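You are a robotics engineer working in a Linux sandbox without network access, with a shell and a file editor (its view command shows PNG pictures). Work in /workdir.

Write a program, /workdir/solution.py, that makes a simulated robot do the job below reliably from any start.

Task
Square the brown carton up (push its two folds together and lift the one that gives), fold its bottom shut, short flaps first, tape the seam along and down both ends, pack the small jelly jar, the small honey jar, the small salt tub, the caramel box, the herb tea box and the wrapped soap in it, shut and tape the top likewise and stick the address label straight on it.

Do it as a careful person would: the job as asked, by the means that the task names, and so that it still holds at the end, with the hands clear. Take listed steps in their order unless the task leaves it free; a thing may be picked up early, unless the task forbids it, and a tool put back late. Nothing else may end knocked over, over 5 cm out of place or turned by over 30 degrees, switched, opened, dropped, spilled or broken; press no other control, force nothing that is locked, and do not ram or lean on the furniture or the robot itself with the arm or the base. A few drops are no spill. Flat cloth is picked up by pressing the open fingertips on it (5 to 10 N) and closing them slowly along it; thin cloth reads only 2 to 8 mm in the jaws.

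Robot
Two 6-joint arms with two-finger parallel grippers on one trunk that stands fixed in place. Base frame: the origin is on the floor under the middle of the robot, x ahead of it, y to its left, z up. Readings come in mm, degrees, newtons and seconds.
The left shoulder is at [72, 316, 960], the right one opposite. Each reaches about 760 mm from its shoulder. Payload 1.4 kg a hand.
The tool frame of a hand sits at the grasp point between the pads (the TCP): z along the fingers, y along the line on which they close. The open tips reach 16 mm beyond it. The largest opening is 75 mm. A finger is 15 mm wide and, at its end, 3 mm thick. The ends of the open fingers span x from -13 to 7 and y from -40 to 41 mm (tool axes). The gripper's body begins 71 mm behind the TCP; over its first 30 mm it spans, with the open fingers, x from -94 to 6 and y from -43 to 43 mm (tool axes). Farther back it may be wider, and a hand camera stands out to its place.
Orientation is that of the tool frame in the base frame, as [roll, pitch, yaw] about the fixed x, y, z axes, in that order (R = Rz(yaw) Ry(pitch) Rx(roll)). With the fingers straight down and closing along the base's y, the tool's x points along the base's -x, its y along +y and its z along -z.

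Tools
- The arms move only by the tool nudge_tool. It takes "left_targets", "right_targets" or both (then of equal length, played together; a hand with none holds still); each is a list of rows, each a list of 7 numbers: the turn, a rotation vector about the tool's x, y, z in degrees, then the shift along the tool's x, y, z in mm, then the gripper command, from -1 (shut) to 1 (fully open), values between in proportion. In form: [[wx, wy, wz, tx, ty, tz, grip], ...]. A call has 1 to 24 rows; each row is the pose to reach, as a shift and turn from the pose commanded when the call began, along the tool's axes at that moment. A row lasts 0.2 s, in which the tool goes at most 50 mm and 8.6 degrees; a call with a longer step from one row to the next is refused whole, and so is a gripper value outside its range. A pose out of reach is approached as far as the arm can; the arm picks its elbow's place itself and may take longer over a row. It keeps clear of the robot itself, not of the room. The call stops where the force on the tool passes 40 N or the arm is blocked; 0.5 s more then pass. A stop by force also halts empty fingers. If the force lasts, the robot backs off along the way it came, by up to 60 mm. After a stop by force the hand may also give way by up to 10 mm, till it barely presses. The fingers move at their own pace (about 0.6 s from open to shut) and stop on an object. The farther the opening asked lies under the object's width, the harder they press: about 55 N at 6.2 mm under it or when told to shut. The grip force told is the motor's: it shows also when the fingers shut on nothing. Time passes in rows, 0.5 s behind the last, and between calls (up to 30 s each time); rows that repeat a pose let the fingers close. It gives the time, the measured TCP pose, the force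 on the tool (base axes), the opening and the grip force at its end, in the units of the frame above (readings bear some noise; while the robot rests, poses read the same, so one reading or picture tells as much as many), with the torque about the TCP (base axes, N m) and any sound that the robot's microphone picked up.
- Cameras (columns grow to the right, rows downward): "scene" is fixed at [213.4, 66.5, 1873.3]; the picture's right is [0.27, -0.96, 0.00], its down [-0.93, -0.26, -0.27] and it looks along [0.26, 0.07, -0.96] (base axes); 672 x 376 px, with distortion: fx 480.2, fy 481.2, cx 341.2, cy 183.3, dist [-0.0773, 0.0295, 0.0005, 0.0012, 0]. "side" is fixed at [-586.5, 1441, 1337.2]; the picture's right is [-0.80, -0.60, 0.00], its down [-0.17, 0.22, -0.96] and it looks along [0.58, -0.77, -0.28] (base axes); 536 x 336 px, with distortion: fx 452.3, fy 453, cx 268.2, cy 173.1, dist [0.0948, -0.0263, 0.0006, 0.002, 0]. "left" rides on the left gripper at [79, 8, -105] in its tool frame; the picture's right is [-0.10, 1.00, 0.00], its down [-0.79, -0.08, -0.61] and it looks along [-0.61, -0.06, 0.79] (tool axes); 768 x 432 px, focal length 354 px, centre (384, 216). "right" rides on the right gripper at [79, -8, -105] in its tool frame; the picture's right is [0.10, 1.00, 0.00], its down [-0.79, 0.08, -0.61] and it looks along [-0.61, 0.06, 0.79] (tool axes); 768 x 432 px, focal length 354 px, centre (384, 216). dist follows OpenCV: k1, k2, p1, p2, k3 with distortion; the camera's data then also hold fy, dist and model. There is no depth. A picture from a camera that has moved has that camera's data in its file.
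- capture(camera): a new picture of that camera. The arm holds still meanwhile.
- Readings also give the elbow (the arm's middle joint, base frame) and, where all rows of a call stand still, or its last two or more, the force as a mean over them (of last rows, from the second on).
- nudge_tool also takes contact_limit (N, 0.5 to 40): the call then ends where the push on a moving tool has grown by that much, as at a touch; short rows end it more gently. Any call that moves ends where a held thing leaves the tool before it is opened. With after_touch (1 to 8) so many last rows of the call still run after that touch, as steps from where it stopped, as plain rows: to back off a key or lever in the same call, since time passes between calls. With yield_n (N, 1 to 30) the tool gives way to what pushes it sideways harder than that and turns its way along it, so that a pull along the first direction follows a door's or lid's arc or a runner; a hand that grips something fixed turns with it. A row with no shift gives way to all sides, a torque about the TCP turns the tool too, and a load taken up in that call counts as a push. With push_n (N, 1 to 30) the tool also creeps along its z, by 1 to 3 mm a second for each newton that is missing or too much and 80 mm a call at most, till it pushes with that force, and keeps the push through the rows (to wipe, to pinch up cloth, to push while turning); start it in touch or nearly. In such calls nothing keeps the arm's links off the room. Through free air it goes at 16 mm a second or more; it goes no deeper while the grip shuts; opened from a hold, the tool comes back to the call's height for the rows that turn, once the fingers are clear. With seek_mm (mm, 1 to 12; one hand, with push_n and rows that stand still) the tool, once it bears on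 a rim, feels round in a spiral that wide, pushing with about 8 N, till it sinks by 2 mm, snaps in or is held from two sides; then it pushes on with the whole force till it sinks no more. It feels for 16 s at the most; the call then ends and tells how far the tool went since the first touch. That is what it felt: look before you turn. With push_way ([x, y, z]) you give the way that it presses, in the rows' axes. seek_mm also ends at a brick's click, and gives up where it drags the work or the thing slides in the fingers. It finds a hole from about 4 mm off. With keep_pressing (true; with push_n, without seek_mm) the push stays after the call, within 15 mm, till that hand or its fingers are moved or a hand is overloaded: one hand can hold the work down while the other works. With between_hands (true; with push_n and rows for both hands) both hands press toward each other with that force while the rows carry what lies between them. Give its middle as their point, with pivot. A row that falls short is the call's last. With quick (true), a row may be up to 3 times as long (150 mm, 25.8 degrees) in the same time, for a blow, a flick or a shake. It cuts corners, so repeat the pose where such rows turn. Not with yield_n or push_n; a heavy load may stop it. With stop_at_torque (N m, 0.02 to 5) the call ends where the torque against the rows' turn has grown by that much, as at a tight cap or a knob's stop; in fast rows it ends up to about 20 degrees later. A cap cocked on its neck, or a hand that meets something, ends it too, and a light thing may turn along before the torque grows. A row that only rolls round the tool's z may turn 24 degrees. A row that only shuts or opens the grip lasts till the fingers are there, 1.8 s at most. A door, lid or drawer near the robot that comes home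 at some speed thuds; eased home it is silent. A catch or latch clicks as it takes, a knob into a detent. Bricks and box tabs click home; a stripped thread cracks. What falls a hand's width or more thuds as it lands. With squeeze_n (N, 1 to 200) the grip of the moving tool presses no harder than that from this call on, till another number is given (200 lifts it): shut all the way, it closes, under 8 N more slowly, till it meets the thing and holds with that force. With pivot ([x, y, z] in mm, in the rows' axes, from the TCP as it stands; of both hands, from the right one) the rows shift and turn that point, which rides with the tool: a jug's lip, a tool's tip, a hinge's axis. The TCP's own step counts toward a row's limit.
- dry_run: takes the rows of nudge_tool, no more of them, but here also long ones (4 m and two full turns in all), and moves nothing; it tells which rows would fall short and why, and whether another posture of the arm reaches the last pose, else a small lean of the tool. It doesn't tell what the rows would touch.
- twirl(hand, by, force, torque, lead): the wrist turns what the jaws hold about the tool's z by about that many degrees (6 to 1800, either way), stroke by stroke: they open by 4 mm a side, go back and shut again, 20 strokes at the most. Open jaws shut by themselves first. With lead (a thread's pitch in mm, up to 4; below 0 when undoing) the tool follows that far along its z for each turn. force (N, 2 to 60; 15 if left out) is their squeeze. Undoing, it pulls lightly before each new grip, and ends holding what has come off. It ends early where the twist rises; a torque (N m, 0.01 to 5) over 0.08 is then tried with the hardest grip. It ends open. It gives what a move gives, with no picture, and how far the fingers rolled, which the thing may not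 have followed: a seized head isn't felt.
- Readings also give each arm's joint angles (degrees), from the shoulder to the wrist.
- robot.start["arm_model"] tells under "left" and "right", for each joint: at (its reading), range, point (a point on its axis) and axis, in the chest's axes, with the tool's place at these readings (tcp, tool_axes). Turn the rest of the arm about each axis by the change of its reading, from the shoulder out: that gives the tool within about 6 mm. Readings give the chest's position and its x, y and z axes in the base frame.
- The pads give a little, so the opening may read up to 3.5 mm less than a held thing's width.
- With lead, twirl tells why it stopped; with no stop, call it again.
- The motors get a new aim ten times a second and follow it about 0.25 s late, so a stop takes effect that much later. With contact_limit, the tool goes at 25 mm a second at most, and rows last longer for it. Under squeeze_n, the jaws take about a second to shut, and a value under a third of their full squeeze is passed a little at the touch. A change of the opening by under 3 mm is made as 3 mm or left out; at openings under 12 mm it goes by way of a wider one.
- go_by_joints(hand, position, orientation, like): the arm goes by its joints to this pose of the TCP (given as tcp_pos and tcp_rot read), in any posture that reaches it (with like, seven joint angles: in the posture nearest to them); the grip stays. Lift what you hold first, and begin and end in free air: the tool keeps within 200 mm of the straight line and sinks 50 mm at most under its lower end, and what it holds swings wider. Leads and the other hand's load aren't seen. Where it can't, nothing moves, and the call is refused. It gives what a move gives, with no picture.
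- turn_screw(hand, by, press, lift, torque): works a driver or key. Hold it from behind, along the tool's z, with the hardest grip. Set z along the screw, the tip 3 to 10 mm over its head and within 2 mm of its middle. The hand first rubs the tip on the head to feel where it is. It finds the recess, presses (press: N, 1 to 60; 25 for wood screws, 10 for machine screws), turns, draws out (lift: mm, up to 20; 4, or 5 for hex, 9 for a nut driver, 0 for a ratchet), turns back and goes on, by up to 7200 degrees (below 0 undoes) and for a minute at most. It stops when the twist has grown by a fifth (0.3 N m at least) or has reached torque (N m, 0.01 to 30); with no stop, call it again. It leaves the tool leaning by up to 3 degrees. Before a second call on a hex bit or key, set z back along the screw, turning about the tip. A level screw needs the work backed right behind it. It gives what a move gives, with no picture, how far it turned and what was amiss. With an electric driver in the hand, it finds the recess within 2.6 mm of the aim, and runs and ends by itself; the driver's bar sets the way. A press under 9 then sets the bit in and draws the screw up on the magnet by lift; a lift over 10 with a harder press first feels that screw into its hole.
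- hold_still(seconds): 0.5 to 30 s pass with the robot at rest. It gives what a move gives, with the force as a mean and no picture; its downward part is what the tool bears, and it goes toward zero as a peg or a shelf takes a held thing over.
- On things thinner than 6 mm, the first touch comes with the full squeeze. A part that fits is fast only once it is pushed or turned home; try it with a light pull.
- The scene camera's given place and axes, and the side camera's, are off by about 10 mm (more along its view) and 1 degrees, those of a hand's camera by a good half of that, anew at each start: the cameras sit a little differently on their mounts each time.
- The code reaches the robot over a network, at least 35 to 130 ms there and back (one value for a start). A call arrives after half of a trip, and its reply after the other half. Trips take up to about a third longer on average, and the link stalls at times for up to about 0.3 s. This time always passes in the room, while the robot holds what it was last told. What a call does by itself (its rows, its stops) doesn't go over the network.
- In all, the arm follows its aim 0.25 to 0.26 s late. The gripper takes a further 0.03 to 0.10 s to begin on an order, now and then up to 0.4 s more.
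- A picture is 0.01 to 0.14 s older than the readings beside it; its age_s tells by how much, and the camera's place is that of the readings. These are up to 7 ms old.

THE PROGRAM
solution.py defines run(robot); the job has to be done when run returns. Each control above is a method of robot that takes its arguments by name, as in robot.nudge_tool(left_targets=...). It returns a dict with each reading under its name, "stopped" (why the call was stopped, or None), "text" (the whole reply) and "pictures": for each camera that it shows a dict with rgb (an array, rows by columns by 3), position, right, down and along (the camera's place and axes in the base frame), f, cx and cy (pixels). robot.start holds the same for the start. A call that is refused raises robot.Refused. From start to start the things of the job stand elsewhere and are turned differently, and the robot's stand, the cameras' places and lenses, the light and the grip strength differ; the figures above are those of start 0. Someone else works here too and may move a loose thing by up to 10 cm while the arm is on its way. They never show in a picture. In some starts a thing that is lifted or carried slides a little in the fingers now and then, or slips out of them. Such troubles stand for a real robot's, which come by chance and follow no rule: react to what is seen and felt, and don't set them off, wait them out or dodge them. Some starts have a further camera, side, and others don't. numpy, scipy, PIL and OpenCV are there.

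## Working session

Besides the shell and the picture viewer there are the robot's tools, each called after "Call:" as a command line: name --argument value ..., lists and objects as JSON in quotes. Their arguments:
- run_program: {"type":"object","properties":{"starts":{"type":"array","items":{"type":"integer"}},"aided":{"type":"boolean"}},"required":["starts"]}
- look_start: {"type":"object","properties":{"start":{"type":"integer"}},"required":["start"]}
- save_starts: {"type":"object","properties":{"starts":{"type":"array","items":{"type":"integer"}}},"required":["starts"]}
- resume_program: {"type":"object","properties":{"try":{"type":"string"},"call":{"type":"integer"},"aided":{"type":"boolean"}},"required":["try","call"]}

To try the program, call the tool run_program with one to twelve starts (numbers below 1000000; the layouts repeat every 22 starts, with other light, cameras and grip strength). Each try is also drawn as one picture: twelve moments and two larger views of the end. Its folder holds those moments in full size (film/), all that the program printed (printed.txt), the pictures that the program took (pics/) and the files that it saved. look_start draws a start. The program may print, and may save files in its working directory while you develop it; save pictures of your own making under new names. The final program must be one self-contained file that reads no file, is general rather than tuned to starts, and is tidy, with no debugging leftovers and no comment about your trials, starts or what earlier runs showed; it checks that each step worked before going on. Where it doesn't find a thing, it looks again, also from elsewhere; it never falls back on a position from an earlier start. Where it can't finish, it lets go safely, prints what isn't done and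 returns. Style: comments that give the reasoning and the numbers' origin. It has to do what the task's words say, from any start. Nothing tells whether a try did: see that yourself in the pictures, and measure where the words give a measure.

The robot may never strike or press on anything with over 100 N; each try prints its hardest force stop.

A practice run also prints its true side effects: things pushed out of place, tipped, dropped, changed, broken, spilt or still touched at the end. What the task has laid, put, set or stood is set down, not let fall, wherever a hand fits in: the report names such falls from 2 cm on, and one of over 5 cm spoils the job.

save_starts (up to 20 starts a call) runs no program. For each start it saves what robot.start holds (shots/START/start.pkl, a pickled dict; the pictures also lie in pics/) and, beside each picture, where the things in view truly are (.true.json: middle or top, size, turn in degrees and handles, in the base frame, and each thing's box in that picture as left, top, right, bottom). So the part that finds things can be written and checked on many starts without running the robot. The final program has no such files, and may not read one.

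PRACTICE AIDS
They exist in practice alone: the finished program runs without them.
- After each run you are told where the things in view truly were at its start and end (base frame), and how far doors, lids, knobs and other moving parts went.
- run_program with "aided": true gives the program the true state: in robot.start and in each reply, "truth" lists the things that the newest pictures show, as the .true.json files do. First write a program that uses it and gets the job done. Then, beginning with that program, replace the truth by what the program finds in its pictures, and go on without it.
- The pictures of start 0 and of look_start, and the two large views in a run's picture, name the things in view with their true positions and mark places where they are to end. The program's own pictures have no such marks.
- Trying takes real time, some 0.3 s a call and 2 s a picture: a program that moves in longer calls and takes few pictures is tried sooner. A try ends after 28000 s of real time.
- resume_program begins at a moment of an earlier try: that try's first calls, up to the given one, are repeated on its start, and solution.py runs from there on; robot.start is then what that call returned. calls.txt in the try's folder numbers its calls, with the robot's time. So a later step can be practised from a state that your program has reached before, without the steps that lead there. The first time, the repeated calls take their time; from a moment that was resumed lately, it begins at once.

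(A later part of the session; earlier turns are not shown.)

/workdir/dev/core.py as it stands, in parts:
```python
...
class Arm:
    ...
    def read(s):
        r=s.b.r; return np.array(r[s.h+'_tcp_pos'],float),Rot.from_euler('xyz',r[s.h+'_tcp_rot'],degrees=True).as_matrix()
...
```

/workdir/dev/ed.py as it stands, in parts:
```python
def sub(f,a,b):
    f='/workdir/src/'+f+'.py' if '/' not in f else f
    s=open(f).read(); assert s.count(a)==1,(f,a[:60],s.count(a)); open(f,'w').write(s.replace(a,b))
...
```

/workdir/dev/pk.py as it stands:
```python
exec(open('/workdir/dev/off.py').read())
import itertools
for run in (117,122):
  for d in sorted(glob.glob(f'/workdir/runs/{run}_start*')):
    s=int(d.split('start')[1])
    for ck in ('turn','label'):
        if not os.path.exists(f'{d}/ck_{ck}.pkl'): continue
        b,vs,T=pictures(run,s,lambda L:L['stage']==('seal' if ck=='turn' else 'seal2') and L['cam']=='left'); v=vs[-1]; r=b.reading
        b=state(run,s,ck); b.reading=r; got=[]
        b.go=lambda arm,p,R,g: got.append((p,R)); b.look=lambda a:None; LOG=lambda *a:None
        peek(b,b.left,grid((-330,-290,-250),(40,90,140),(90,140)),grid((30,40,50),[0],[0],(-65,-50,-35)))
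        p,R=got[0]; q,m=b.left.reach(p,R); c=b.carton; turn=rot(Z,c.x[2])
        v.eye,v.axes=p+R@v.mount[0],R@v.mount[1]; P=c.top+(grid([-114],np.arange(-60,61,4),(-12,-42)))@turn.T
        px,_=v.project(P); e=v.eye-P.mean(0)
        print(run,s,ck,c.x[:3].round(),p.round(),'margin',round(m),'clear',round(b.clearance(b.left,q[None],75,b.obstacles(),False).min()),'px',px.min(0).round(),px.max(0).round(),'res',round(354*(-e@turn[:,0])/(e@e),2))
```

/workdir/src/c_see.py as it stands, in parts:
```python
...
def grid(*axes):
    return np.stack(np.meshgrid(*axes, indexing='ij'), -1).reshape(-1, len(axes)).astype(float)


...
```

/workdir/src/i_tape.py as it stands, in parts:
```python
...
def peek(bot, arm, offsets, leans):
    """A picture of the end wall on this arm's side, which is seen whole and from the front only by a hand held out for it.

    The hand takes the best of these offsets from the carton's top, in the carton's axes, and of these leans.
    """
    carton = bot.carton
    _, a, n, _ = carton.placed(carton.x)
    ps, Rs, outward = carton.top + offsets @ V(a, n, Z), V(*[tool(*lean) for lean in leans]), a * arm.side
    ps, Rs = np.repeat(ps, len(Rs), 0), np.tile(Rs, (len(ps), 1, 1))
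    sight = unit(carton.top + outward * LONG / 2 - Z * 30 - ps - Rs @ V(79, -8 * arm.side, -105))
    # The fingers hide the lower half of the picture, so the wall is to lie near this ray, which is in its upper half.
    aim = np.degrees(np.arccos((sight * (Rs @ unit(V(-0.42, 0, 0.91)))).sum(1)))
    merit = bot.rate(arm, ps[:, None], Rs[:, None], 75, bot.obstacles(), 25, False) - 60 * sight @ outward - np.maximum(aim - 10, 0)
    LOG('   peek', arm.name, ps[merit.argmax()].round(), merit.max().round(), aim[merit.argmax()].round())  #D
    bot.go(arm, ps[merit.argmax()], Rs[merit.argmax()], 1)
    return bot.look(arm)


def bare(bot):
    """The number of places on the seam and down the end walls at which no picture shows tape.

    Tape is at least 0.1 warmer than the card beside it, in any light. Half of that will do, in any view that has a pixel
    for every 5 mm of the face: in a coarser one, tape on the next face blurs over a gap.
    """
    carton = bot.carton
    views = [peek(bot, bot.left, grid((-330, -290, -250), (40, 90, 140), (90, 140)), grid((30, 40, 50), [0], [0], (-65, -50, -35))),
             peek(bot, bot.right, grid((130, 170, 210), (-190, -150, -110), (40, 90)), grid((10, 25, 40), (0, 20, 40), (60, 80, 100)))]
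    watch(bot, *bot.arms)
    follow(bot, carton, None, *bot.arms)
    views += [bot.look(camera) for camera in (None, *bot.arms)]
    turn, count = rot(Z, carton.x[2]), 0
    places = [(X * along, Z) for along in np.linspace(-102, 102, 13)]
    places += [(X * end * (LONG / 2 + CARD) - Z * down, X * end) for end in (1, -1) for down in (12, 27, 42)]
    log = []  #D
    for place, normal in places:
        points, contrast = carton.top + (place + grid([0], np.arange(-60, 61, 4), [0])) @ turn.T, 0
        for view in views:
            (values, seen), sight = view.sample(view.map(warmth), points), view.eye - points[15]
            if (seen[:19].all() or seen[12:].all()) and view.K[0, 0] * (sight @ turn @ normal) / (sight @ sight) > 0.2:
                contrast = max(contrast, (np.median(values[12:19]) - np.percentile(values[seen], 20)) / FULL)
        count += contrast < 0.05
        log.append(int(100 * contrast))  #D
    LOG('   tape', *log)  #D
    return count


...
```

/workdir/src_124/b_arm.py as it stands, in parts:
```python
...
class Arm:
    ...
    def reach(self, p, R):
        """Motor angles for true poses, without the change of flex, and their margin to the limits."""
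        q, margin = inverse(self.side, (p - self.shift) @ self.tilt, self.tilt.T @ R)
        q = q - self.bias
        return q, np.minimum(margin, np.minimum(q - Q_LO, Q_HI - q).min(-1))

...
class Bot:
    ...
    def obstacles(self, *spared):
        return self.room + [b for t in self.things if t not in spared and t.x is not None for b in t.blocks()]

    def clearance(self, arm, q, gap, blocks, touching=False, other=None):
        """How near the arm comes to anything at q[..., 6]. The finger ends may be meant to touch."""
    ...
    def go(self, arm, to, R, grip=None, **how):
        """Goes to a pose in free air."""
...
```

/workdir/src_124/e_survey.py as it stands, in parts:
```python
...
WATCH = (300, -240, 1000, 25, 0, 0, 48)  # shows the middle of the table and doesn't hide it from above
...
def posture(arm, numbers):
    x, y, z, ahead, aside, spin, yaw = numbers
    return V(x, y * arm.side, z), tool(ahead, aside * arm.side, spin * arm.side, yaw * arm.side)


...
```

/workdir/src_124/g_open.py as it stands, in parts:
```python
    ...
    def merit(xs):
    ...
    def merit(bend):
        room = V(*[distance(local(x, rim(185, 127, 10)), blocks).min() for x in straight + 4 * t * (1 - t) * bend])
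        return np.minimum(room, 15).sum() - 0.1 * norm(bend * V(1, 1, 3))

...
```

Call:
run_program --starts '[149,148,4328,153,137,129]' --aided true

```text
start 149: the program ran to its end; ended at 1011 s after 805 calls; force stops 0; side effects: none; picture: runs/125_start149/film.png
truly, at the start (base frame, mm): brown carton middle [485.0, 75.0, 722.0], turned -90.0 degrees; small jelly jar middle [433.0, 266.0, 751.0], turned -35.0 degrees; brown carton inside top [440.0, 75.0, 798.0], turned -90.0 degrees; small honey jar middle [507.0, 452.0, 751.0], turned -70.0 degrees; small salt tub middle [341.0, 399.0, 750.0], turned 109.0 degrees; caramel box middle [333.0, -496.0, 750.0], turned 93.0 degrees; herb tea box middle [327.0, -334.0, 752.0], turned -88.0 degrees; wrapped soap middle [347.0, -421.0, 737.0], turned 63.0 degrees; address label middle [555.0, 335.0, 795.0], turned -90.0 degrees; brown carton back bottom flap middle [396.0, -75.0, 731.0], turned to 0.0 degrees (shut 90.0, open 0.0); brown carton back wall middle [485.0, -75.0, 731.0], turned to 178.0 degrees (shut 90.0, open 0.0); brown carton front bottom flap middle [396.0, 75.0, 722.0], turned to 0.0 degrees (shut 90.0, open 0.0); brown carton left bottom flap middle [400.0, 110.0, 728.0], turned to 0.0 degrees (shut 90.0, open 0.0); brown carton left wall middle [485.0, 110.0, 728.0], turned to 2.0 degrees (shut 90.0, open 0.0); brown carton back top flap middle [574.0, -75.0, 731.0], turned to 0.0 degrees (shut 90.0, open 0.0); brown carton front top flap middle [574.0, 75.0, 722.0], turned to 0.0 degrees (shut 90.0, open 0.0)
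truly, at the end (base frame, mm): brown carton middle [467.0, -113.0, 772.0], turned 149.0 degrees; small jelly jar middle [597.0, -56.0, 758.0], turned 92.0 degrees; brown carton inside top [506.0, -48.0, 728.0], turned 149.0 degrees; small honey jar middle [471.0, 24.0, 758.0], turned -87.0 degrees; small salt tub middle [531.0, -10.0, 753.0], turned -29.0 degrees; caramel box middle [433.0, -43.0, 757.0], turned 155.0 degrees; herb tea box middle [547.0, -115.0, 759.0], turned -34.0 degrees; address label middle [525.0, -21.0, 825.0], turned -122.0 degrees; brown carton front top flap middle [486.0, -81.0, 823.0], turned to 90.3 degrees (shut 90.0, open 0.0); brown carton right top flap middle [442.0, -8.0, 819.0], turned to 90.0 degrees (shut 90.0, open 0.0); label feeder middle [581.0, 335.0, 757.0], turned -90.0 degrees; brown carton right wall middle [409.0, 11.0, 772.0], turned to 88.6 degrees (shut 90.0, open 0.0); brown carton front bottom flap middle [486.0, -81.0, 722.0], turned to 90.0 degrees (shut 90.0, open 0.0); red tape gun middle [594.0, -336.0, 749.0], turned 46.0 degrees; brown carton left top flap middle [568.0, -86.0, 819.0], turned to 90.0 degrees (shut 90.0, open 0.0)
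truly, parts that move: brown carton back bottom flap turns from 90 (shut) to 0 (open) degrees: 0 at the start, -0.8 to 90.3 on the way, 90 at the end; brown carton back wall turns from 90 (shut) to 0 (open) degrees: 178 at the start, 45 to 178 on the way, 91.4 at the end; brown carton front bottom flap turns from 90 (shut) to 0 (open) degrees: 0 at the start, -1.6 to 90.3 on the way, 90 at the end; brown carton left bottom flap turns from 90 (shut) to 0 (open) degrees: 0 at the start, -4.1 to 121.2 on the way, 89.7 at the end; brown carton left wall turns from 90 (shut) to 0 (open) degrees: 2 at the start, 2 to 135 on the way, 88.6 at the end; brown carton back top flap turns from 90 (shut) to 0 (open) degrees: 0 at the start, -2.6 to 90.3 on the way, 90.2 at the end; brown carton front top flap turns from 90 (shut) to 0 (open) degrees: 0 at the start, -1.8 to 90.3 on the way, 90.3 at the end; brown carton right bottom flap turns from 90 (shut) to 0 (open) degrees: -0 at the start, -0 to 119.1 on the way, 89.7 at the end
DONE 1011

start 148: the program ran to its end; ended at 1166 s after 912 calls; force stops 0; side effects: none; picture: runs/125_start148/film.png
truly, at the start (base frame, mm): brown carton middle [555.0, 119.0, 722.0], turned -107.0 degrees; small jelly jar middle [539.0, 518.0, 751.0], turned -166.0 degrees; brown carton inside top [512.0, 132.0, 798.0], turned -107.0 degrees; small honey jar middle [384.0, 335.0, 751.0], turned -179.0 degrees; small salt tub middle [412.0, 531.0, 750.0], turned 56.0 degrees; caramel box middle [450.0, -200.0, 750.0], turned -94.0 degrees; herb tea box middle [382.0, -212.0, 752.0], turned 163.0 degrees; wrapped soap middle [409.0, -370.0, 737.0], turned -78.0 degrees; address label middle [605.0, 385.0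, 795.0], turned -90.0 degrees; brown carton right bottom flap middle [420.0, -34.0, 724.0], turned to -0.0 degrees (shut 90.0, open 0.0); brown carton back bottom flap middle [426.0, 1.0, 731.0], turned to 0.0 degrees (shut 90.0, open 0.0); brown carton left bottom flap middle [484.0, 177.0, 728.0], turned to 0.0 degrees (shut 90.0, open 0.0); brown carton front bottom flap middle [470.0, 145.0, 722.0], turned to 0.0 degrees (shut 90.0, open 0.0); brown carton back wall middle [511.0, -25.0, 731.0], turned to 178.0 degrees (shut 90.0, open 0.0); brown carton left wall middle [565.0, 152.0, 728.0], turned to 2.0 degrees (shut 90.0, open 0.0); brown carton back top flap middle [596.0, -51.0, 731.0], turned to 0.0 degrees (shut 90.0, open 0.0)
truly, at the end (base frame, mm): brown carton middle [463.0, -120.0, 772.0], turned 150.0 degrees; small jelly jar middle [590.0, -51.0, 758.0], turned -62.0 degrees; brown carton inside top [501.0, -53.0, 728.0], turned 150.0 degrees; small honey jar middle [463.0, 12.0, 758.0], turned 99.0 degrees; small salt tub middle [527.0, -13.0, 753.0], turned -48.0 degrees; caramel box middle [424.0, -54.0, 757.0], turned -120.0 degrees; herb tea box middle [537.0, -120.0, 759.0], turned 148.0 degrees; wrapped soap middle [490.0, -79.0, 740.0], turned -30.0 degrees; address label middle [527.0, -24.0, 825.0], turned -119.0 degrees; brown carton front top flap middle [482.0, -87.0, 823.0], turned to 90.3 degrees (shut 90.0, open 0.0); brown carton right top flap middle [437.0, -17.0, 819.0], turned to 90.0 degrees (shut 90.0, open 0.0); brown carton right wall middle [404.0, 3.0, 772.0], turned to 89.8 degrees (shut 90.0, open 0.0); brown carton front bottom flap middle [482.0, -87.0, 722.0], turned to 90.0 degrees (shut 90.0, open 0.0); brown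 carton left top flap middle [565.0, -90.0, 819.0], turned to 90.0 degrees (shut 90.0, open 0.0); brown carton back top flap middle [520.0, -20.0, 823.0], turned to 90.2 degrees (shut 90.0, open 0.0)
truly, parts that move: brown carton right bottom flap turns from 90 (shut) to 0 (open) degrees: -0 at the start, -0 to 121.1 on the way, 89.7 at the end; brown carton back bottom flap turns from 90 (shut) to 0 (open) degrees: 0 at the start, -0.8 to 90.3 on the way, 90 at the end; brown carton left bottom flap turns from 90 (shut) to 0 (open) degrees: 0 at the start, -2.7 to 118.9 on the way, 89.7 at the end; brown carton front bottom flap turns from 90 (shut) to 0 (open) degrees: 0 at the start, -3.3 to 90.3 on the way, 90 at the end; brown carton back wall turns from 90 (shut) to 0 (open) degrees: 178 at the start, 45 to 178 on the way, 90.2 at the end; brown carton left wall turns from 90 (shut) to 0 (open) degrees: 2 at the start, 2 to 135 on the way, 89.8 at the end; brown carton back top flap turns from 90 (shut) to 0 (open) degrees: 0 at the start, -2.4 to 90.3 on the way, 90.2 at the end; brown carton right wall turns from 90 (shut) to 0 (open) degrees: 2 at the start, 2 to 135 on the way, 89.8 at the end
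DONE 1166

start 4328: the program ran to its end; ended at 1123 s after 845 calls; force stops 0; side effects: none; picture: runs/125_start4328/film.png
truly, at the start (base frame, mm): brown carton middle [555.0, 119.0, 722.0], turned -107.0 degrees; small jelly jar middle [539.0, 518.0, 751.0], turned -166.0 degrees; brown carton inside top [512.0, 132.0, 798.0], turned -107.0 degrees; small honey jar middle [384.0, 335.0, 751.0], turned -179.0 degrees; small salt tub middle [412.0, 531.0, 750.0], turned 56.0 degrees; caramel box middle [450.0, -200.0, 750.0], turned -94.0 degrees; herb tea box middle [382.0, -212.0, 752.0], turned 163.0 degrees; wrapped soap middle [409.0, -370.0, 737.0], turned -78.0 degrees; address label middle [605.0, 385.0, 795.0], turned -90.0 degrees; brown carton right bottom flap middle [420.0, -34.0, 724.0], turned to -0.0 degrees (shut 90.0, open 0.0); brown carton back bottom flap middle [426.0, 1.0, 731.0], turned to 0.0 degrees (shut 90.0, open 0.0); brown carton back wall middle [511.0, -25.0, 731.0], turned to 178.0 degrees (shut 90.0, open 0.0); brown carton left bottom flap middle [484.0, 177.0, 728.0], turned to 0.0 degrees (shut 90.0, open 0.0); brown carton front bottom flap middle [470.0, 145.0, 722.0], turned to 0.0 degrees (shut 90.0, open 0.0); brown carton left wall middle [565.0, 152.0, 728.0], turned to 2.0 degrees (shut 90.0, open 0.0); brown carton back top flap middle [596.0, -51.0, 731.0], turned to 0.0 degrees (shut 90.0, open 0.0)
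truly, at the end (base frame, mm): brown carton middle [460.0, -118.0, 772.0], turned 150.0 degrees; small jelly jar middle [592.0, -53.0, 758.0], turned -65.0 degrees; brown carton inside top [499.0, -51.0, 728.0], turned 150.0 degrees; small honey jar middle [467.0, 22.0, 758.0], turned 162.0 degrees; small salt tub middle [526.0, -11.0, 753.0], turned -47.0 degrees; caramel box middle [427.0, -48.0, 757.0], turned -119.0 degrees; herb tea box middle [539.0, -121.0, 759.0], turned 152.0 degrees; wrapped soap middle [490.0, -74.0, 740.0], turned -31.0 degrees; address label middle [519.0, -23.0, 825.0], turned -119.0 degrees; brown carton front top flap middle [479.0, -85.0, 823.0], turned to 90.3 degrees (shut 90.0, open 0.0); brown carton right top flap middle [435.0, -14.0, 819.0], turned to 90.0 degrees (shut 90.0, open 0.0); brown carton right wall middle [402.0, 6.0, 772.0], turned to 89.7 degrees (shut 90.0, open 0.0); brown carton front bottom flap middle [479.0, -85.0, 722.0], turned to 90.0 degrees (shut 90.0, open 0.0); brown carton left top flap middle [562.0, -88.0, 819.0], turned to 90.0 degrees (shut 90.0, open 0.0); brown carton back top flap middle [518.0, -18.0, 823.0], turned to 90.3 degrees (shut 90.0, open 0.0)
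truly, parts that move: brown carton right bottom flap turns from 90 (shut) to 0 (open) degrees: -0 at the start, -0 to 114.4 on the way, 89.7 at the end; brown carton back bottom flap turns from 90 (shut) to 0 (open) degrees: 0 at the start, -1.4 to 90.3 on the way, 90 at the end; brown carton back wall turns from 90 (shut) to 0 (open) degrees: 178 at the start, 45 to 178 on the way, 90.3 at the end; brown carton left bottom flap turns from 90 (shut) to 0 (open) degrees: 0 at the start, -3.2 to 118.6 on the way, 89.7 at the end; brown carton front bottom flap turns from 90 (shut) to 0 (open) degrees: 0 at the start, -1.4 to 90.3 on the way, 90 at the end; brown carton left wall turns from 90 (shut) to 0 (open) degrees: 2 at the start, 2 to 135 on the way, 89.7 at the end; brown carton back top flap turns from 90 (shut) to 0 (open) degrees: 0 at the start, 0 to 90.3 on the way, 90.3 at the end; brown carton right wall turns from 90 (shut) to 0 (open) degrees: 2 at the start, 2 to 135 on the way, 89.7 at the end
DONE 1123

start 153: the program ran to its end; ended at 1036 s after 824 calls; force stops 0; side effects: none; picture: runs/125_start153/film.png
truly, at the start (base frame, mm): small jelly jar middle [390.0, 220.0, 751.0], turned 56.0 degrees; brown carton inside top [543.0, 230.0, 798.0], turned -123.0 degrees; small honey jar middle [477.0, 449.0, 751.0], turned -73.0 degrees; small salt tub middle [429.0, 598.0, 750.0], turned 85.0 degrees; caramel box middle [467.0, -246.0, 750.0], turned -179.0 degrees; herb tea box middle [449.0, -97.0, 752.0], turned -165.0 degrees; wrapped soap middle [432.0, -338.0, 737.0], turned 91.0 degrees; address label middle [676.0, 423.0, 795.0], turned -74.0 degrees; brown carton front bottom flap middle [505.0, 254.0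, 722.0], turned to 0.0 degrees (shut 90.0, open 0.0); brown carton left bottom flap middle [528.0, 281.0, 728.0], turned to 0.0 degrees (shut 90.0, open 0.0); brown carton back bottom flap middle [424.0, 128.0, 731.0], turned to 0.0 degrees (shut 90.0, open 0.0); brown carton right bottom flap middle [409.0, 96.0, 724.0], turned to -0.0 degrees (shut 90.0, open 0.0); brown carton left wall middle [599.0, 235.0, 728.0], turned to 2.0 degrees (shut 90.0, open 0.0); brown carton back wall middle [499.0, 80.0, 731.0], turned to 178.0 degrees (shut 90.0, open 0.0); red tape gun middle [656.0, -286.0, 749.0], turned 52.0 degrees; brown carton left top flap middle [671.0, 189.0, 728.0], turned to 0.0 degrees (shut 90.0, open 0.0)
truly, at the end (base frame, mm): brown carton middle [466.0, -118.0, 772.0], turned 150.0 degrees; small jelly jar middle [595.0, -53.0, 758.0], turned -78.0 degrees; brown carton inside top [504.0, -52.0, 728.0], turned 150.0 degrees; small honey jar middle [467.0, 16.0, 758.0], turned -158.0 degrees; small salt tub middle [532.0, -11.0, 753.0], turned -139.0 degrees; caramel box middle [425.0, -50.0, 757.0], turned 158.0 degrees; herb tea box middle [540.0, -114.0, 759.0], turned -120.0 degrees; wrapped soap middle [489.0, -73.0, 740.0], turned -28.0 degrees; address label middle [522.0, -23.0, 825.0], turned -120.0 degrees; brown carton front top flap middle [485.0, -85.0, 823.0], turned to 90.3 degrees (shut 90.0, open 0.0); brown carton right top flap middle [440.0, -14.0, 819.0], turned to 90.0 degrees (shut 90.0, open 0.0); brown carton right wall middle [406.0, 5.0, 772.0], turned to 88.7 degrees (shut 90.0, open 0.0); brown carton front bottom flap middle [485.0, -85.0, 722.0], turned to 90.0 degrees (shut 90.0, open 0.0); brown carton left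 top flap middle [566.0, -89.0, 819.0], turned to 90.0 degrees (shut 90.0, open 0.0)
truly, parts that move: brown carton front bottom flap turns from 90 (shut) to 0 (open) degrees: 0 at the start, -1.4 to 90.3 on the way, 90 at the end; brown carton left bottom flap turns from 90 (shut) to 0 (open) degrees: 0 at the start, -3.6 to 103.1 on the way, 89.7 at the end; brown carton back bottom flap turns from 90 (shut) to 0 (open) degrees: 0 at the start, -1.5 to 90.3 on the way, 90 at the end; brown carton right bottom flap turns from 90 (shut) to 0 (open) degrees: -0 at the start, -0 to 119.1 on the way, 89.7 at the end; brown carton left wall turns from 90 (shut) to 0 (open) degrees: 2 at the start, 2 to 135 on the way, 88.7 at the end; brown carton back wall turns from 90 (shut) to 0 (open) degrees: 178 at the start, 45 to 178 on the way, 91.3 at the end; brown carton left top flap turns from 90 (shut) to 0 (open) degrees: 0 at the start, 0 to 103.7 on the way, 90 at the end; brown carton right top flap turns from 90 (shut) to 0 (open) degrees: -0 at the start, -0 to 103.1 on the way, 90 at the end
DONE 1036

start 137: the program ran to its end; ended at 1150 s after 890 calls; force stops 1, the hardest at 40 N; side effects: none; picture: runs/125_start137/film.png
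truly, at the start (base frame, mm): brown carton middle [375.0, 41.0, 722.0], turned -71.0 degrees; small jelly jar middle [425.0, 487.0, 751.0], turned -49.0 degrees; brown carton inside top [333.0, 26.0, 798.0], turned -71.0 degrees; small honey jar middle [332.0, 524.0, 751.0], turned 158.0 degrees; small salt tub middle [342.0, 341.0, 750.0], turned 165.0 degrees; caramel box middle [320.0, -279.0, 750.0], turned 98.0 degrees; herb tea box middle [358.0, -371.0, 752.0], turned -66.0 degrees; wrapped soap middle [341.0, -502.0, 737.0], turned -157.0 degrees; address label middle [467.0, 282.0, 795.0], turned -115.0 degrees; brown carton back bottom flap middle [340.0, -130.0, 731.0], turned to 0.0 degrees (shut 90.0, open 0.0); brown carton front bottom flap middle [291.0, 12.0, 722.0], turned to 0.0 degrees (shut 90.0, open 0.0); brown carton left bottom flap middle [283.0, 46.0, 728.0], turned to 0.0 degrees (shut 90.0, open 0.0); label feeder middle [491.0, 270.0, 757.0], turned -115.0 degrees; brown carton back wall middle [424.0, -101.0, 731.0], turned to 178.0 degrees (shut 90.0, open 0.0); brown carton left wall middle [364.0, 74.0, 728.0], turned to 2.0 degrees (shut 90.0, open 0.0); brown carton left top flap middle [444.0, 102.0, 728.0], turned to 0.0 degrees (shut 90.0, open 0.0)
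truly, at the end (base frame, mm): brown carton middle [439.0, -211.0, 772.0], turned 143.0 degrees; small jelly jar middle [572.0, -157.0, 758.0], turned -179.0 degrees; brown carton inside top [485.0, -150.0, 728.0], turned 143.0 degrees; small honey jar middle [456.0, -71.0, 758.0], turned 66.0 degrees; small salt tub middle [511.0, -113.0, 753.0], turned 49.0 degrees; caramel box middle [415.0, -138.0, 757.0], turned 146.0 degrees; herb tea box middle [512.0, -221.0, 759.0], turned -35.0 degrees; wrapped soap middle [471.0, -176.0, 740.0], turned 143.0 degrees; address label middle [500.0, -120.0, 825.0], turned -127.0 degrees; brown carton front top flap middle [462.0, -181.0, 823.0], turned to 90.3 degrees (shut 90.0, open 0.0); brown carton right top flap middle [426.0, -106.0, 819.0], turned to 90.0 degrees (shut 90.0, open 0.0); label feeder middle [491.0, 270.0, 757.0], turned -115.0 degrees; brown carton right wall middle [395.0, -83.0, 772.0], turned to 89.9 degrees (shut 90.0, open 0.0); brown carton left top flap middle [544.0, -194.0, 819.0], turned to 90.0 degrees (shut 90.0, open 0.0); brown carton front bottom flap middle [462.0, -181.0, 722.0], turned to 90.0 degrees (shut 90.0, open 0.0); brown carton back top flap middle [508.0, -119.0, 823.0], turned to 90.3 degrees (shut 90.0, open 0.0)
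truly, parts that move: brown carton back bottom flap turns from 90 (shut) to 0 (open) degrees: 0 at the start, -1.3 to 90.3 on the way, 90 at the end; brown carton front bottom flap turns from 90 (shut) to 0 (open) degrees: 0 at the start, 0 to 90.3 on the way, 90 at the end; brown carton left bottom flap turns from 90 (shut) to 0 (open) degrees: 0 at the start, -4.7 to 108.6 on the way, 89.7 at the end; brown carton back wall turns from 90 (shut) to 0 (open) degrees: 178 at the start, 45 to 178 on the way, 90.1 at the end; brown carton left wall turns from 90 (shut) to 0 (open) degrees: 2 at the start, 2 to 135 on the way, 89.9 at the end; brown carton left top flap turns from 90 (shut) to 0 (open) degrees: 0 at the start, 0 to 106.5 on the way, 90 at the end; brown carton right bottom flap turns from 90 (shut) to 0 (open) degrees: -0 at the start, -0 to 125.1 on the way, 89.7 at the end; brown carton back top flap turns from 90 (shut) to 0 (open) degrees: 0 at the start, -0.4 to 90.3 on the way, 90.3 at the end
DONE 1150

start 129: the program ran to its end; ended at 1015 s after 768 calls; force stops 0; side effects: none; picture: runs/125_start129/film.png
truly, at the start (base frame, mm): brown carton middle [435.0, 75.0, 722.0], turned -90.0 degrees; small jelly jar middle [362.0, 387.0, 751.0], turned 56.0 degrees; brown carton inside top [390.0, 75.0, 798.0], turned -90.0 degrees; small honey jar middle [395.0, 480.0, 751.0], turned 140.0 degrees; small salt tub middle [480.0, 237.0, 750.0], turned -178.0 degrees; caramel box middle [290.0, -399.0, 750.0], turned 2.0 degrees; herb tea box middle [350.0, -337.0, 752.0], turned -87.0 degrees; wrapped soap middle [277.0, -161.0, 737.0], turned -93.0 degrees; address label middle [505.0, 335.0, 795.0], turned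 -90.0 degrees; brown carton back bottom flap middle [346.0, -75.0, 731.0], turned to 0.0 degrees (shut 90.0, open 0.0); brown carton left bottom flap middle [350.0, 110.0, 728.0], turned to 0.0 degrees (shut 90.0, open 0.0); brown carton front bottom flap middle [346.0, 75.0, 722.0], turned to 0.0 degrees (shut 90.0, open 0.0); brown carton left wall middle [435.0, 110.0, 728.0], turned to 2.0 degrees (shut 90.0, open 0.0); brown carton back wall middle [435.0, -75.0, 731.0], turned to 178.0 degrees (shut 90.0, open 0.0); label feeder middle [531.0, 335.0, 757.0], turned -90.0 degrees; brown carton left top flap middle [520.0, 110.0, 728.0], turned to 0.0 degrees (shut 90.0, open 0.0)
truly, at the end (base frame, mm): brown carton middle [444.0, -110.0, 772.0], turned 147.0 degrees; small jelly jar middle [572.0, -48.0, 758.0], turned -9.0 degrees; brown carton inside top [485.0, -45.0, 728.0], turned 147.0 degrees; small honey jar middle [456.0, 24.0, 758.0], turned 63.0 degrees; small salt tub middle [515.0, -8.0, 753.0], turned 87.0 degrees; caramel box middle [405.0, -41.0, 757.0], turned 148.0 degrees; herb tea box middle [515.0, -115.0, 759.0], turned -35.0 degrees; wrapped soap middle [471.0, -66.0, 740.0], turned -34.0 degrees; address label middle [505.0, 335.0, 795.0], turned -90.0 degrees; brown carton right wall middle [389.0, 16.0, 772.0], turned to 88.8 degrees (shut 90.0, open 0.0); brown carton right top flap middle [422.0, -4.0, 819.0], turned to 90.0 degrees (shut 90.0, open 0.0); brown carton front top flap middle [464.0, -78.0, 823.0], turned to 90.3 degrees (shut 90.0, open 0.0); brown carton back top flap middle [503.0, -11.0, 823.0], turned to 90.3 degrees (shut 90.0, open 0.0); brown carton left top flap middle [545.0, -85.0, 819.0], turned to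 90.0 degrees (shut 90.0, open 0.0); brown carton back wall middle [524.0, 21.0, 772.0], turned to 91.2 degrees (shut 90.0, open 0.0); brown carton front bottom flap middle [464.0, -78.0, 722.0], turned to 90.0 degrees (shut 90.0, open 0.0)
truly, parts that move: brown carton back bottom flap turns from 90 (shut) to 0 (open) degrees: 0 at the start, -1.4 to 90.3 on the way, 90 at the end; brown carton left bottom flap turns from 90 (shut) to 0 (open) degrees: 0 at the start, -3.6 to 121.3 on the way, 89.7 at the end; brown carton front bottom flap turns from 90 (shut) to 0 (open) degrees: 0 at the start, -1.5 to 90.3 on the way, 90 at the end; brown carton left wall turns from 90 (shut) to 0 (open) degrees: 2 at the start, 2 to 135 on the way, 88.8 at the end; brown carton back wall turns from 90 (shut) to 0 (open) degrees: 178 at the start, 45 to 178 on the way, 91.2 at the end; brown carton left top flap turns from 90 (shut) to 0 (open) degrees: 0 at the start, 0 to 105.1 on the way, 90 at the end; brown carton right bottom flap turns from 90 (shut) to 0 (open) degrees: -0 at the start, -0 to 122.5 on the way, 89.7 at the end; brown carton right wall turns from 90 (shut) to 0 (open) degrees: 2 at the start, 2 to 135 on the way, 88.8 at the end
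FAILED seal2 Failed('the left arm was stopped on its way')
```

```bash
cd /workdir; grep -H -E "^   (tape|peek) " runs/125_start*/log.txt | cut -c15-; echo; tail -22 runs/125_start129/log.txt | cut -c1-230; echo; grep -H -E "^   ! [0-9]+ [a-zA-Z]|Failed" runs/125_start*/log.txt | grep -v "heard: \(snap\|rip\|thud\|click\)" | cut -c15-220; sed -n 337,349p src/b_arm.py
```

```text
129/log.txt:   peek left [210. 184. 989.] 96.0 8.0
129/log.txt:   peek right [ 579. -238.  939.] 73.0 13.0
129/log.txt:   tape 25 22 21 20 21 21 22 22 22 23 25 26 25 25 25 26 27 25 24
129/log.txt:   peek left [229. 168. 917.] 95.0 6.0
137/log.txt:   peek left [260.  93. 989.] 96.0 9.0
137/log.txt:   peek right [ 607. -347.  939.] 69.0 14.0
137/log.txt:   tape 24 23 23 22 22 22 20 19 18 19 18 18 17 19 20 22 20 20 21
137/log.txt:   peek left [245.  84. 917.] 95.0 8.0
137/log.txt:   peek right [ 589. -358.  867.] 69.0 14.0
137/log.txt:   tape 21 22 22 24 23 24 23 24 24 24 19 21 20 24 24 25 16 16 17
148/log.txt:   peek left [202. 144. 989.] 96.0 7.0
148/log.txt:   peek right [ 556. -240.  939.] 68.0 7.0
148/log.txt:   tape 17 17 22 21 21 22 23 23 23 22 22 14 16 21 20 21 25 24 23
148/log.txt:   peek left [237. 146. 917.] 94.0 5.0
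148/log.txt:   peek right [ 632. -252.  867.] 69.0 15.0
148/log.txt:   tape 24 24 23 22 22 22 22 22 22 21 21 20 27 23 22 23 28 27 27
149/log.txt:   peek left [215. 168. 989.] 96.0 7.0
149/log.txt:   peek right [ 599. -240.  939.] 71.0 14.0
149/log.txt:   tape 26 24 25 23 23 23 23 23 23 22 23 20 20 24 24 24 28 27 26
149/log.txt:   peek left [245. 156. 917.] 94.0 5.0
149/log.txt:   peek right [ 633. -249.  867.] 70.0 14.0
149/log.txt:   tape 24 23 23 22 22 21 20 20 19 18 17 16 16 24 23 24 27 27 26
153/log.txt:   peek left [201. 168. 989.] 96.0 6.0
153/log.txt:   peek right [ 560. -211.  939.] 70.0 4.0
153/log.txt:   tape 25 24 24 23 22 22 22 22 23 23 23 17 16 22 21 21 30 30 28
153/log.txt:   peek left [240. 151. 917.] 94.0 5.0
153/log.txt:   peek right [ 597. -230.  867.] 69.0 4.0
153/log.txt:   tape 25 25 24 23 22 22 22 22 22 22 21 22 18 22 22 23 28 28 28
4328/log.txt:   peek left [223. 153. 989.] 96.0 7.0
4328/log.txt:   peek right [ 612. -251.  939.] 69.0 14.0
4328/log.txt:   tape 23 22 22 22 22 21 20 20 21 21 19 18 17 25 25 25 23 23 23
4328/log.txt:   peek left [236. 151. 917.] 94.0 5.0
4328/log.txt:   peek right [ 592. -232.  867.] 69.0 4.0
4328/log.txt:   tape 22 22 21 21 21 21 21 22 21 20 20 18 17 23 23 23 26 25 25

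   r 749 [-142.    3.  -48.] e [-4.  3.  5.] p [0. 0. 0.] L [18. -5.  9.]
      roller [-142.    3.  -48.] f [-0. -1.  1.] gun ('true', [-145.0, 5.0, -56.0], 92)  [485, -45, 728] yaw 147.0 tilt None; bt=90 ft=90 lt=90 rt=90 
   r 751 [-159.   -1.  -48.] e [-1. -1. -0.] p [0. 0. 0.] L [17. -5.  9.]
#752 t981 lift<seal | l [500 -56 872] e[ 1 -2 -5] f[-0.2  0.6  1.5] g0
#753 t985 go<rest | l [244 331 977] e[0 1 2] f[-0.3  0.6 -3.1] g0
#756 t997 go<lay_gun | r [ 515 -404  827] e[-1 -4  0] f[ 1.1  0.9 -0.2] g22
#757 t999 lay_gun<put_gun | r [ 516 -404  730] e[-1 -4  1] f[0.6 1.  0.1] g22 CLEAR-8
#758 t1000 lay_gun<put_gun | r [ 518 -402  729] e[ 1 -3  2] f[-0.1  0.4 -0.5] g22
#759 t1001 lay_gun<put_gun | r [ 515 -403  727] e[-2 -3  0] f[-0.   0.5 -0.7] g74
#760 t1002 lay_gun<put_gun | r [ 514 -403  814] e[-2 -3 -3] f[-0.7 -0.1  1.5] g74
#761 t1005 go<watch | l [306 233 987] e[-1  0  0] f[ 0.3 -0.7  0.1] g75
#762 t1010 go<watch | r [ 305 -234  987] e[-1 -1  0] f[ 0.1  0.1 -1.2] g74
    recognise upright [0.87] [487. -41. -32.  90.  90.  90.  90.  90.]
   peek left [229. 168. 917.] 95.0 6.0
   ! 766  left hand : row 5 (row 5: the arm would meet the robot's body; short by 16.0 mm and 3.0 degrees)
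#766 t1013 go<peek | l [252 167 923] e[0 0 0] f[ 1.  -0.5 -2.4] g75
   ! 767  left hand : row 1 (row 1: the arm would meet the robot's body; short by 16.0 mm and 3.0 degrees)
#767 t1014 go<peek | l [252 167 923] e[0 0 0] f[ 1.  -0.3 -2.3] g75
   ! 768  left hand : row 1 (row 1: the arm would meet the robot's body; short by 17.0 mm and 3.0 degrees)
#768 t1015 go<peek | l [252 167 923] e[0 0 0] f[ 1.  -0.3 -2.3] g75
   ! Failed: the left arm was stopped on its way
FAILED seal2 the left arm was stopped on its way

129/log.txt:   ! Failed: the left arm was stopped on its way
137/log.txt:   ! 94 stopped in row 2 (left hand): the force on the tool passed its limit at 40 N (the readings are from after the stop); the commanded pose is now the measured one 
        ways = [arm.real(q) for q in [outs[i]] * bool(i) + [ins[j]] * bool(j)] + [(to - R @ point, R)]
        pace = 0.55 if arm.load and arm.load[0] > 3 else 1  # the gun is long and heavy, and is carried gently
        return arm.plan([(*way, grip, 0 * X) for way in ways], step=44 * pace, turn=7.8 * pace, by_joints=True)

    def go(self, arm, to, R, grip=None, **how):
        """Goes to a pose in free air."""
        for _ in range(3):
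            rows = self.route(arm, to, R, grip, **how)
            if self.play({arm: rows}) or norm(arm.aim[0] - rows[-1][3][0]) < 12:
                if arm.adrift or (abs(arm.joints() - arm.goal) > 3 * STICTION).any():
                    self.anchor(arm)
                return
        raise Failed(f'the {arm.name} arm was stopped on its way')
```

```bash
cd /workdir && python3 - <<'E'
exec(open('dev/ed.py').read())
sub('i_tape','grid((-330, -290, -250), (40, 90, 140), (90, 140)), grid((30, 40, 50), [0], [0], (-65, -50, -35))','grid((-270, -230), (130, 160), (120, 160)), grid((25, 35, 45), [0], [0], (-85, -70, -55))')
sub('i_tape','''    bot.go(arm, ps[merit.argmax()], Rs[merit.argmax()], 1)
''','''    with suppress(Failed):  # a picture from nearly there is as good
        bot.go(arm, ps[merit.argmax()], Rs[merit.argmax()], 1)
''')
sub('dev/pk.py','grid((-330,-290,-250),(40,90,140),(90,140)),grid((30,40,50),[0],[0],(-65,-50,-35))','grid((-270, -230), (130, 160), (120, 160)), grid((25, 35, 45), [0], [0], (-85, -70, -55))')
sub('dev/pk.py',"b.obstacles(),False).min()),","b.obstacles(),False).min()),round(b.clearance(b.left,q[None],75,b.room[:1],False).min()),round(b.clearance(b.left,b.left.reach(*posture(b.left,WATCH))[0][None],75,b.room[:1],False).min()),")
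E
OMP_NUM_THREADS=1 python3 dev/pk.py | awk '{$1="";print}' | cut -c1-150 | awk 'NR%4==1 || NR%4==0' | head -24; grep -n -B9 -A6 "! 94 stopped" runs/125_start137/log.txt | cut -c1-200; grep -n "^def drag" -A48 src/g_open.py | cut -d- -f2-
```

```text
 110 turn [477. -43. -31.] [ 310. 206. 1019.] margin 38 clear 118 118 124 px [288. 62.] [389. 125.] res 0.7
 112 label [500. -51. -34.] [347. 207. 947.] margin 48 clear 118 118 124 px [282. 108.] [381. 165.] res 0.68
 113 turn [463. -36. -32.] [ 303. 218. 1019.] margin 29 clear 123 123 125 px [288. 108.] [387. 166.] res 0.67
 114 label [479. -51. -32.] [317. 201. 947.] margin 45 clear 96 96 125 px [291. 108.] [389. 167.] res 0.67
 115 turn [ 493. -135. -38.] [ 361. 134. 1019.] margin 41 clear 128 128 125 px [316. 59.] [412. 128.] res 0.67
 116 label [505. -51. -29.] [332. 193. 947.] margin 40 clear 90 90 119 px [293. 61.] [393. 126.] res 0.69
 117 turn [462. -41. -33.] [ 308. 216. 1019.] margin 28 clear 121 121 123 px [284. 109.] [383. 166.] res 0.68
 118 label [499. -49. -32.] [340. 205. 947.] margin 46 clear 113 113 119 px [288. 109.] [386. 167.] res 0.67
 120 turn [488. -45. -34.] [ 336. 213. 1019.] margin 29 clear 118 118 116 px [282. 109.] [381. 166.] res 0.68
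 90 label [502. -54. -33.] [345. 200. 947.] margin 49 clear 116 116 127 px [287. 108.] [386. 166.] res 0.67
 121 turn [458. -27. -31.] [ 294. 224. 1019.] margin 25 clear 124 124 127 px [293. 109.] [390. 168.] res 0.67
 123 turn [471. -49. -36.] [ 328. 214. 1019.] margin 24 clear 128 128 126 px [327. 56.] [421. 127.] res 0.66
 123 label [492. -51. -33.] [337. 205. 947.] margin 46 clear 110 110 126 px [285. 108.] [384. 166.] res 0.68
 125 turn [475. -39. -31.] [ 310. 211. 1019.] margin 28 clear 117 117 118 px [294. 108.] [391. 167.] res 0.67
 125 label [502. -49. -31.] [340. 203. 947.] margin 47 clear 112 112 118 px [292. 108.] [389. 167.] res 0.67
 127 turn [461. -65. -39.] [ 334. 207. 1019.] margin 27 clear 124 124 121 px [312. 59.] [409. 127.] res 0.68
 127 label [507. -52. -33.] [350. 203. 947.] margin 48 clear 120 120 121 px [286. 108.] [385. 166.] res 0.67
 129 turn [473. -41. -34.] [ 324. 219. 1019.] margin 30 clear 125 125 125 px [280. 109.] [380. 166.] res 0.68
 129 label [494. -50. -31.] [328. 200. 947.] margin 48 clear 104 104 125 px [295. 108.] [392. 168.] res 0.67
 131 turn [469. -30. -31.] [ 303. 219. 1019.] margin 28 clear 123 123 125 px [295. 107.] [392. 167.] res 0.67
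 131 label [505. -45. -29.] [332. 200. 947.] margin 40 clear 90 90 125 px [293. 61.] [393. 126.] res 0.69
70-#83 t122 go<open_tube | l [483  94 771] e[1 0 1] f[-0.4 -1.2 -1. ] g0
71-#84 t125 go<open_tube | r [ 411 -313  770] e[0 1 0] f[ 0.  -0.6 -0.7] g0
72-    saw flat carton [ 446. -110. -100.] moved 1 sup 0.96/303 cpu 0.1 err [-1.   2.5  0.1] 
73-#88 t126 open_tube<square_up | l [481  87 726] e[0 0 1] f[-0.  -1.5 -1.8] g0 | r [ 410 -307  722] e[-2  0  0] f[-0.1 -0.3 -2.4] g0
74-#89 t128 open_tube<square_up | l [474  71 723] e[-4 -3 -2] f[-0.3 -3.  -2.5] g0 | r [ 412 -296  722] e[-2  0  0] f[ 0.5  2.9 -2.3] g0
75-#90 t129 open_tube<square_up | l [474  73 722] e[-4 -1 -3] f[ -2.  -12.4  -3.2] g0 | r [ 412 -299  722] e[-1 -3  0] f[ 2.3 12.9 -2.5] g0
76-#91 t130 open_tube<square_up | r [ 419 -299  744] e[ 5 -3 -1] f[ 1.5 12.9  3.5] g0
77-#92 t131 <genexpr><open_tube | l [473  74 721] e[-5 -1 -4] f[ -2.6 -16.5  -3.1] g0 | r [ 420 -299  746] e[ 6 -3  1] f[ 2.3 17.   2.3] g0
78-#93 t132 <genexpr><open_tube | l [474  75 721] e[-5  0 -4] f[ -3.3 -20.7  -3.1] g0 | r [ 422 -299  751] e[ 8 -4  5] f[ 3.1 21.  -0.1] g0
79:   ! 94 stopped in row 2 (left hand): the force on the tool passed its limit at 40 N (the readings are from after the stop); the commanded pose is now the measured one 
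80-#94 t133 <genexpr><open_tube | l [472  72 724] e[0 0 0] f[0. 0. 0.] g0 | r [ 426 -299  754] e[0 0 0] f[0. 0. 0.] g0
81-#95 t135 open_tube<square_up | l [471  69 725] e[ 0 -3  1] f[-0.   0.5 -0.9] g0 | r [ 429 -286  754] e[ 4 11  0] f[-0.5 -3.   0.6] g0
82-#96 t136 lift<open_tube | l [470  68 810] e[-2 -3 -3] f[-0.2  1.6  0. ] g0 | r [ 429 -289  844] e[3 8 0] f[-1.7 -2.9  4.2] g0
83-      dq [-12.   -0.4   2.   -1.6  -8.2  -6. ]
84-#97 t138 go<watch | l [308 236 984] e[ 1  4 -3] f[-0.2  1.7 -2.5] g75
85-      anchored [-3.1 -0.4  2.   0.7  0.1 -2.2] 139
97:def drag_way(bot):
    """Poses of the sheet from where it lies to its place, bent round what stands in the way."""
    t, blocks = np.linspace(0, 1, 9)[:, None], fixtures(bot)[1:]
    straight = bot.carton.x + (bot.flat_place - bot.carton.x) * t

    def merit(bend):
        room = V(*[distance(local(x, rim(185, 127, 10)), blocks).min() for x in straight + 4 * t * (1 - t) * bend])
        return np.minimum(room, 15).sum() - 0.1 * norm(bend * V(1, 1, 3))

    return straight + 4 * t * (1 - t) * max(grid((-50, -25, 0, 25), (-40, 0, 40), (-10, 0, 10)), key=merit)


def work_zone(bot, way):
    """Where no goods may stand: the sheet's way, the hands at its folds, and the carton as it is swung round."""
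    zone = [block(local(x, 0 * X), (190, 132, 99), rot(Z, x[2])) for x in way]
    zone.append(block(local(bot.flat_place, (-35, 0, 0)), (265, 135, 99), rot(Z, bot.flat_place[2])))
    zone.append(block(local(bot.flat_place, (-185, -200, 0)), (55, 100, 99), rot(Z, bot.flat_place[2])))
    return zone + standing_zone(bot)


def make_room(bot):
    zone = work_zone(bot, drag_way(bot))
    for _ in range(12):
        items = [item for item in bot.items for gap in [distance(item.p, zone)]
                 if gap < 30 and distance(free_spot(bot, item, zone), zone) > gap + 8]
        if not items:
            return
        set_aside(bot, easiest(bot, items), zone)


def tow(bot, way, spots, press, pull):
    """Slides the carton through nine poses under two fingertips, which press and pull with these forces on its spots."""
    paths = V(*[local(x, spots) for x in way]).swapaxes(0, 1)
    for arm, path in zip(bot.arms, paths):
        Rs = V(*[tool(ahead, 12 * arm.side, yaw=yaw * arm.side) for ahead in range(0, 50, 10) for yaw in (0, 20)])
        merit = bot.rate(arm, path[None] - (Rs @ TIP)[:, None], Rs[:, None], 0, fixtures(bot)) - 10 * Rs[:, 0, 2]
        bot.go(arm, path[0] + Z * 50, Rs[merit.argmax()], -1, point=TIP)
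    if follow(bot, bot.carton, None, *bot.arms) > 25:
        return
    bot.move_both(*[(path[0] + Z * 5,) for path in paths], point=TIP, step=20)
    bot.move_both(*[(path[0], None, None, -press * Z) for path in paths], point=TIP, rows=2)
    for i in (*range(1, 9), 8, 8):
        ahead = unit(paths[:, i] - paths[:, i - 1] + 1e-6)
        lag = ((paths[:, i] - [arm.at(TIP) for arm in bot.arms]) * ahead).sum(1).mean()
        pulls = ahead * pull * (i < 8 or lag > 8)
        bot.play({arm: arm.steer((path[i], None, None, along - press * Z), most=press + 4, rows=2, rolling=True, slack=4)
                  for arm, path, along in zip(bot.arms, paths, pulls)})
    bot.move_both(*[(arm.at(TIP), None, None, -Z) for arm in bot.arms], point=TIP, rows=2)
    bot.move_both(*[(path[-1] + Z * 70, None, None, 0 * X) for path in paths], point=TIP, rows=4)
-
149:def drag(bot):
    """Slides the sheet to its place. The table holds it back with 0.3 of what bears on it."""
    for enough in (22, 22, 30, 45, 60):
        watch(bot, *bot.arms)
        follow(bot, bot.carton, None, *bot.arms)
        if norm((bot.carton.x - bot.flat_place) * V(1, 1, 3)) < enough:
            return
        make_room(bot)
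        tow(bot, drag_way(bot), V((-85, -25, 12), (85, -25, 13)), 5, 1.6)
    raise Failed('the flat carton could not be slid into reach')


def shift_parcel(bot, place):
    """Slides the full, taped carton toward this place, which takes 10 N. The fingertips bear beyond the ends of the label."""
    carton, height = bot.carton, bot.carton.top[2] - TABLE
    tow(bot, np.linspace(carton.x[:3], place, 9), V((-85, 25, height), (80, -25, height)), 8, 4.5)
    watch(bot, *bot.arms)
    follow(bot, carton, None, *bot.arms)


CAP = V(-3, -10, 2)  # where a corner of the carton sits between the open fingers


def open_tube(bot, most):
    """Pushes the folds together and lifts the right one, which gives, up and over. Tells whether it gave.

    The folds are round and only give when the left finger bears low on its fold and the right one high.
    The left finger is the stop; the right one pushes along the diagonal, ever less as the tube opens.
    """
    L, R, sheet = bot.left, bot.right, bot.carton
    for _ in range(3):
        a, yaw = toward(sheet.x[2]), sheet.x[2] + 90
        stop = sheet.p - a * 185
        bot.go(L, stop - a * 22 + Z * 50, tool(5, -35, yaw=yaw), -1, point=TIP)
        bot.go(R, stop + a * 392 + Z * 50, tool(5, yaw=yaw), -1, point=TIP)
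        if follow(bot, sheet, None, L, R) < 8:
            break
    a = toward(sheet.x[2])
    stop = sheet.p - a * 185

    def corner(angle):
        return stop + a * (LONG + SHORT * cosd(angle)) + Z * (CARD + SHORT * sind(angle))

    def push(angle, force, offset, left_axes=None, right_axes=None, point=TIP):
        diagonal = unit(stop - corner(angle)) * force
        return bot.play({L: L.plan([(None, left_axes, None, -diagonal * LEVEL - Z)], TIP, rows=4),
                         R: R.plan([(corner(angle) + offset, right_axes, None, diagonal)], point, rows=4)})

    def raise_fold(angle, force):
```

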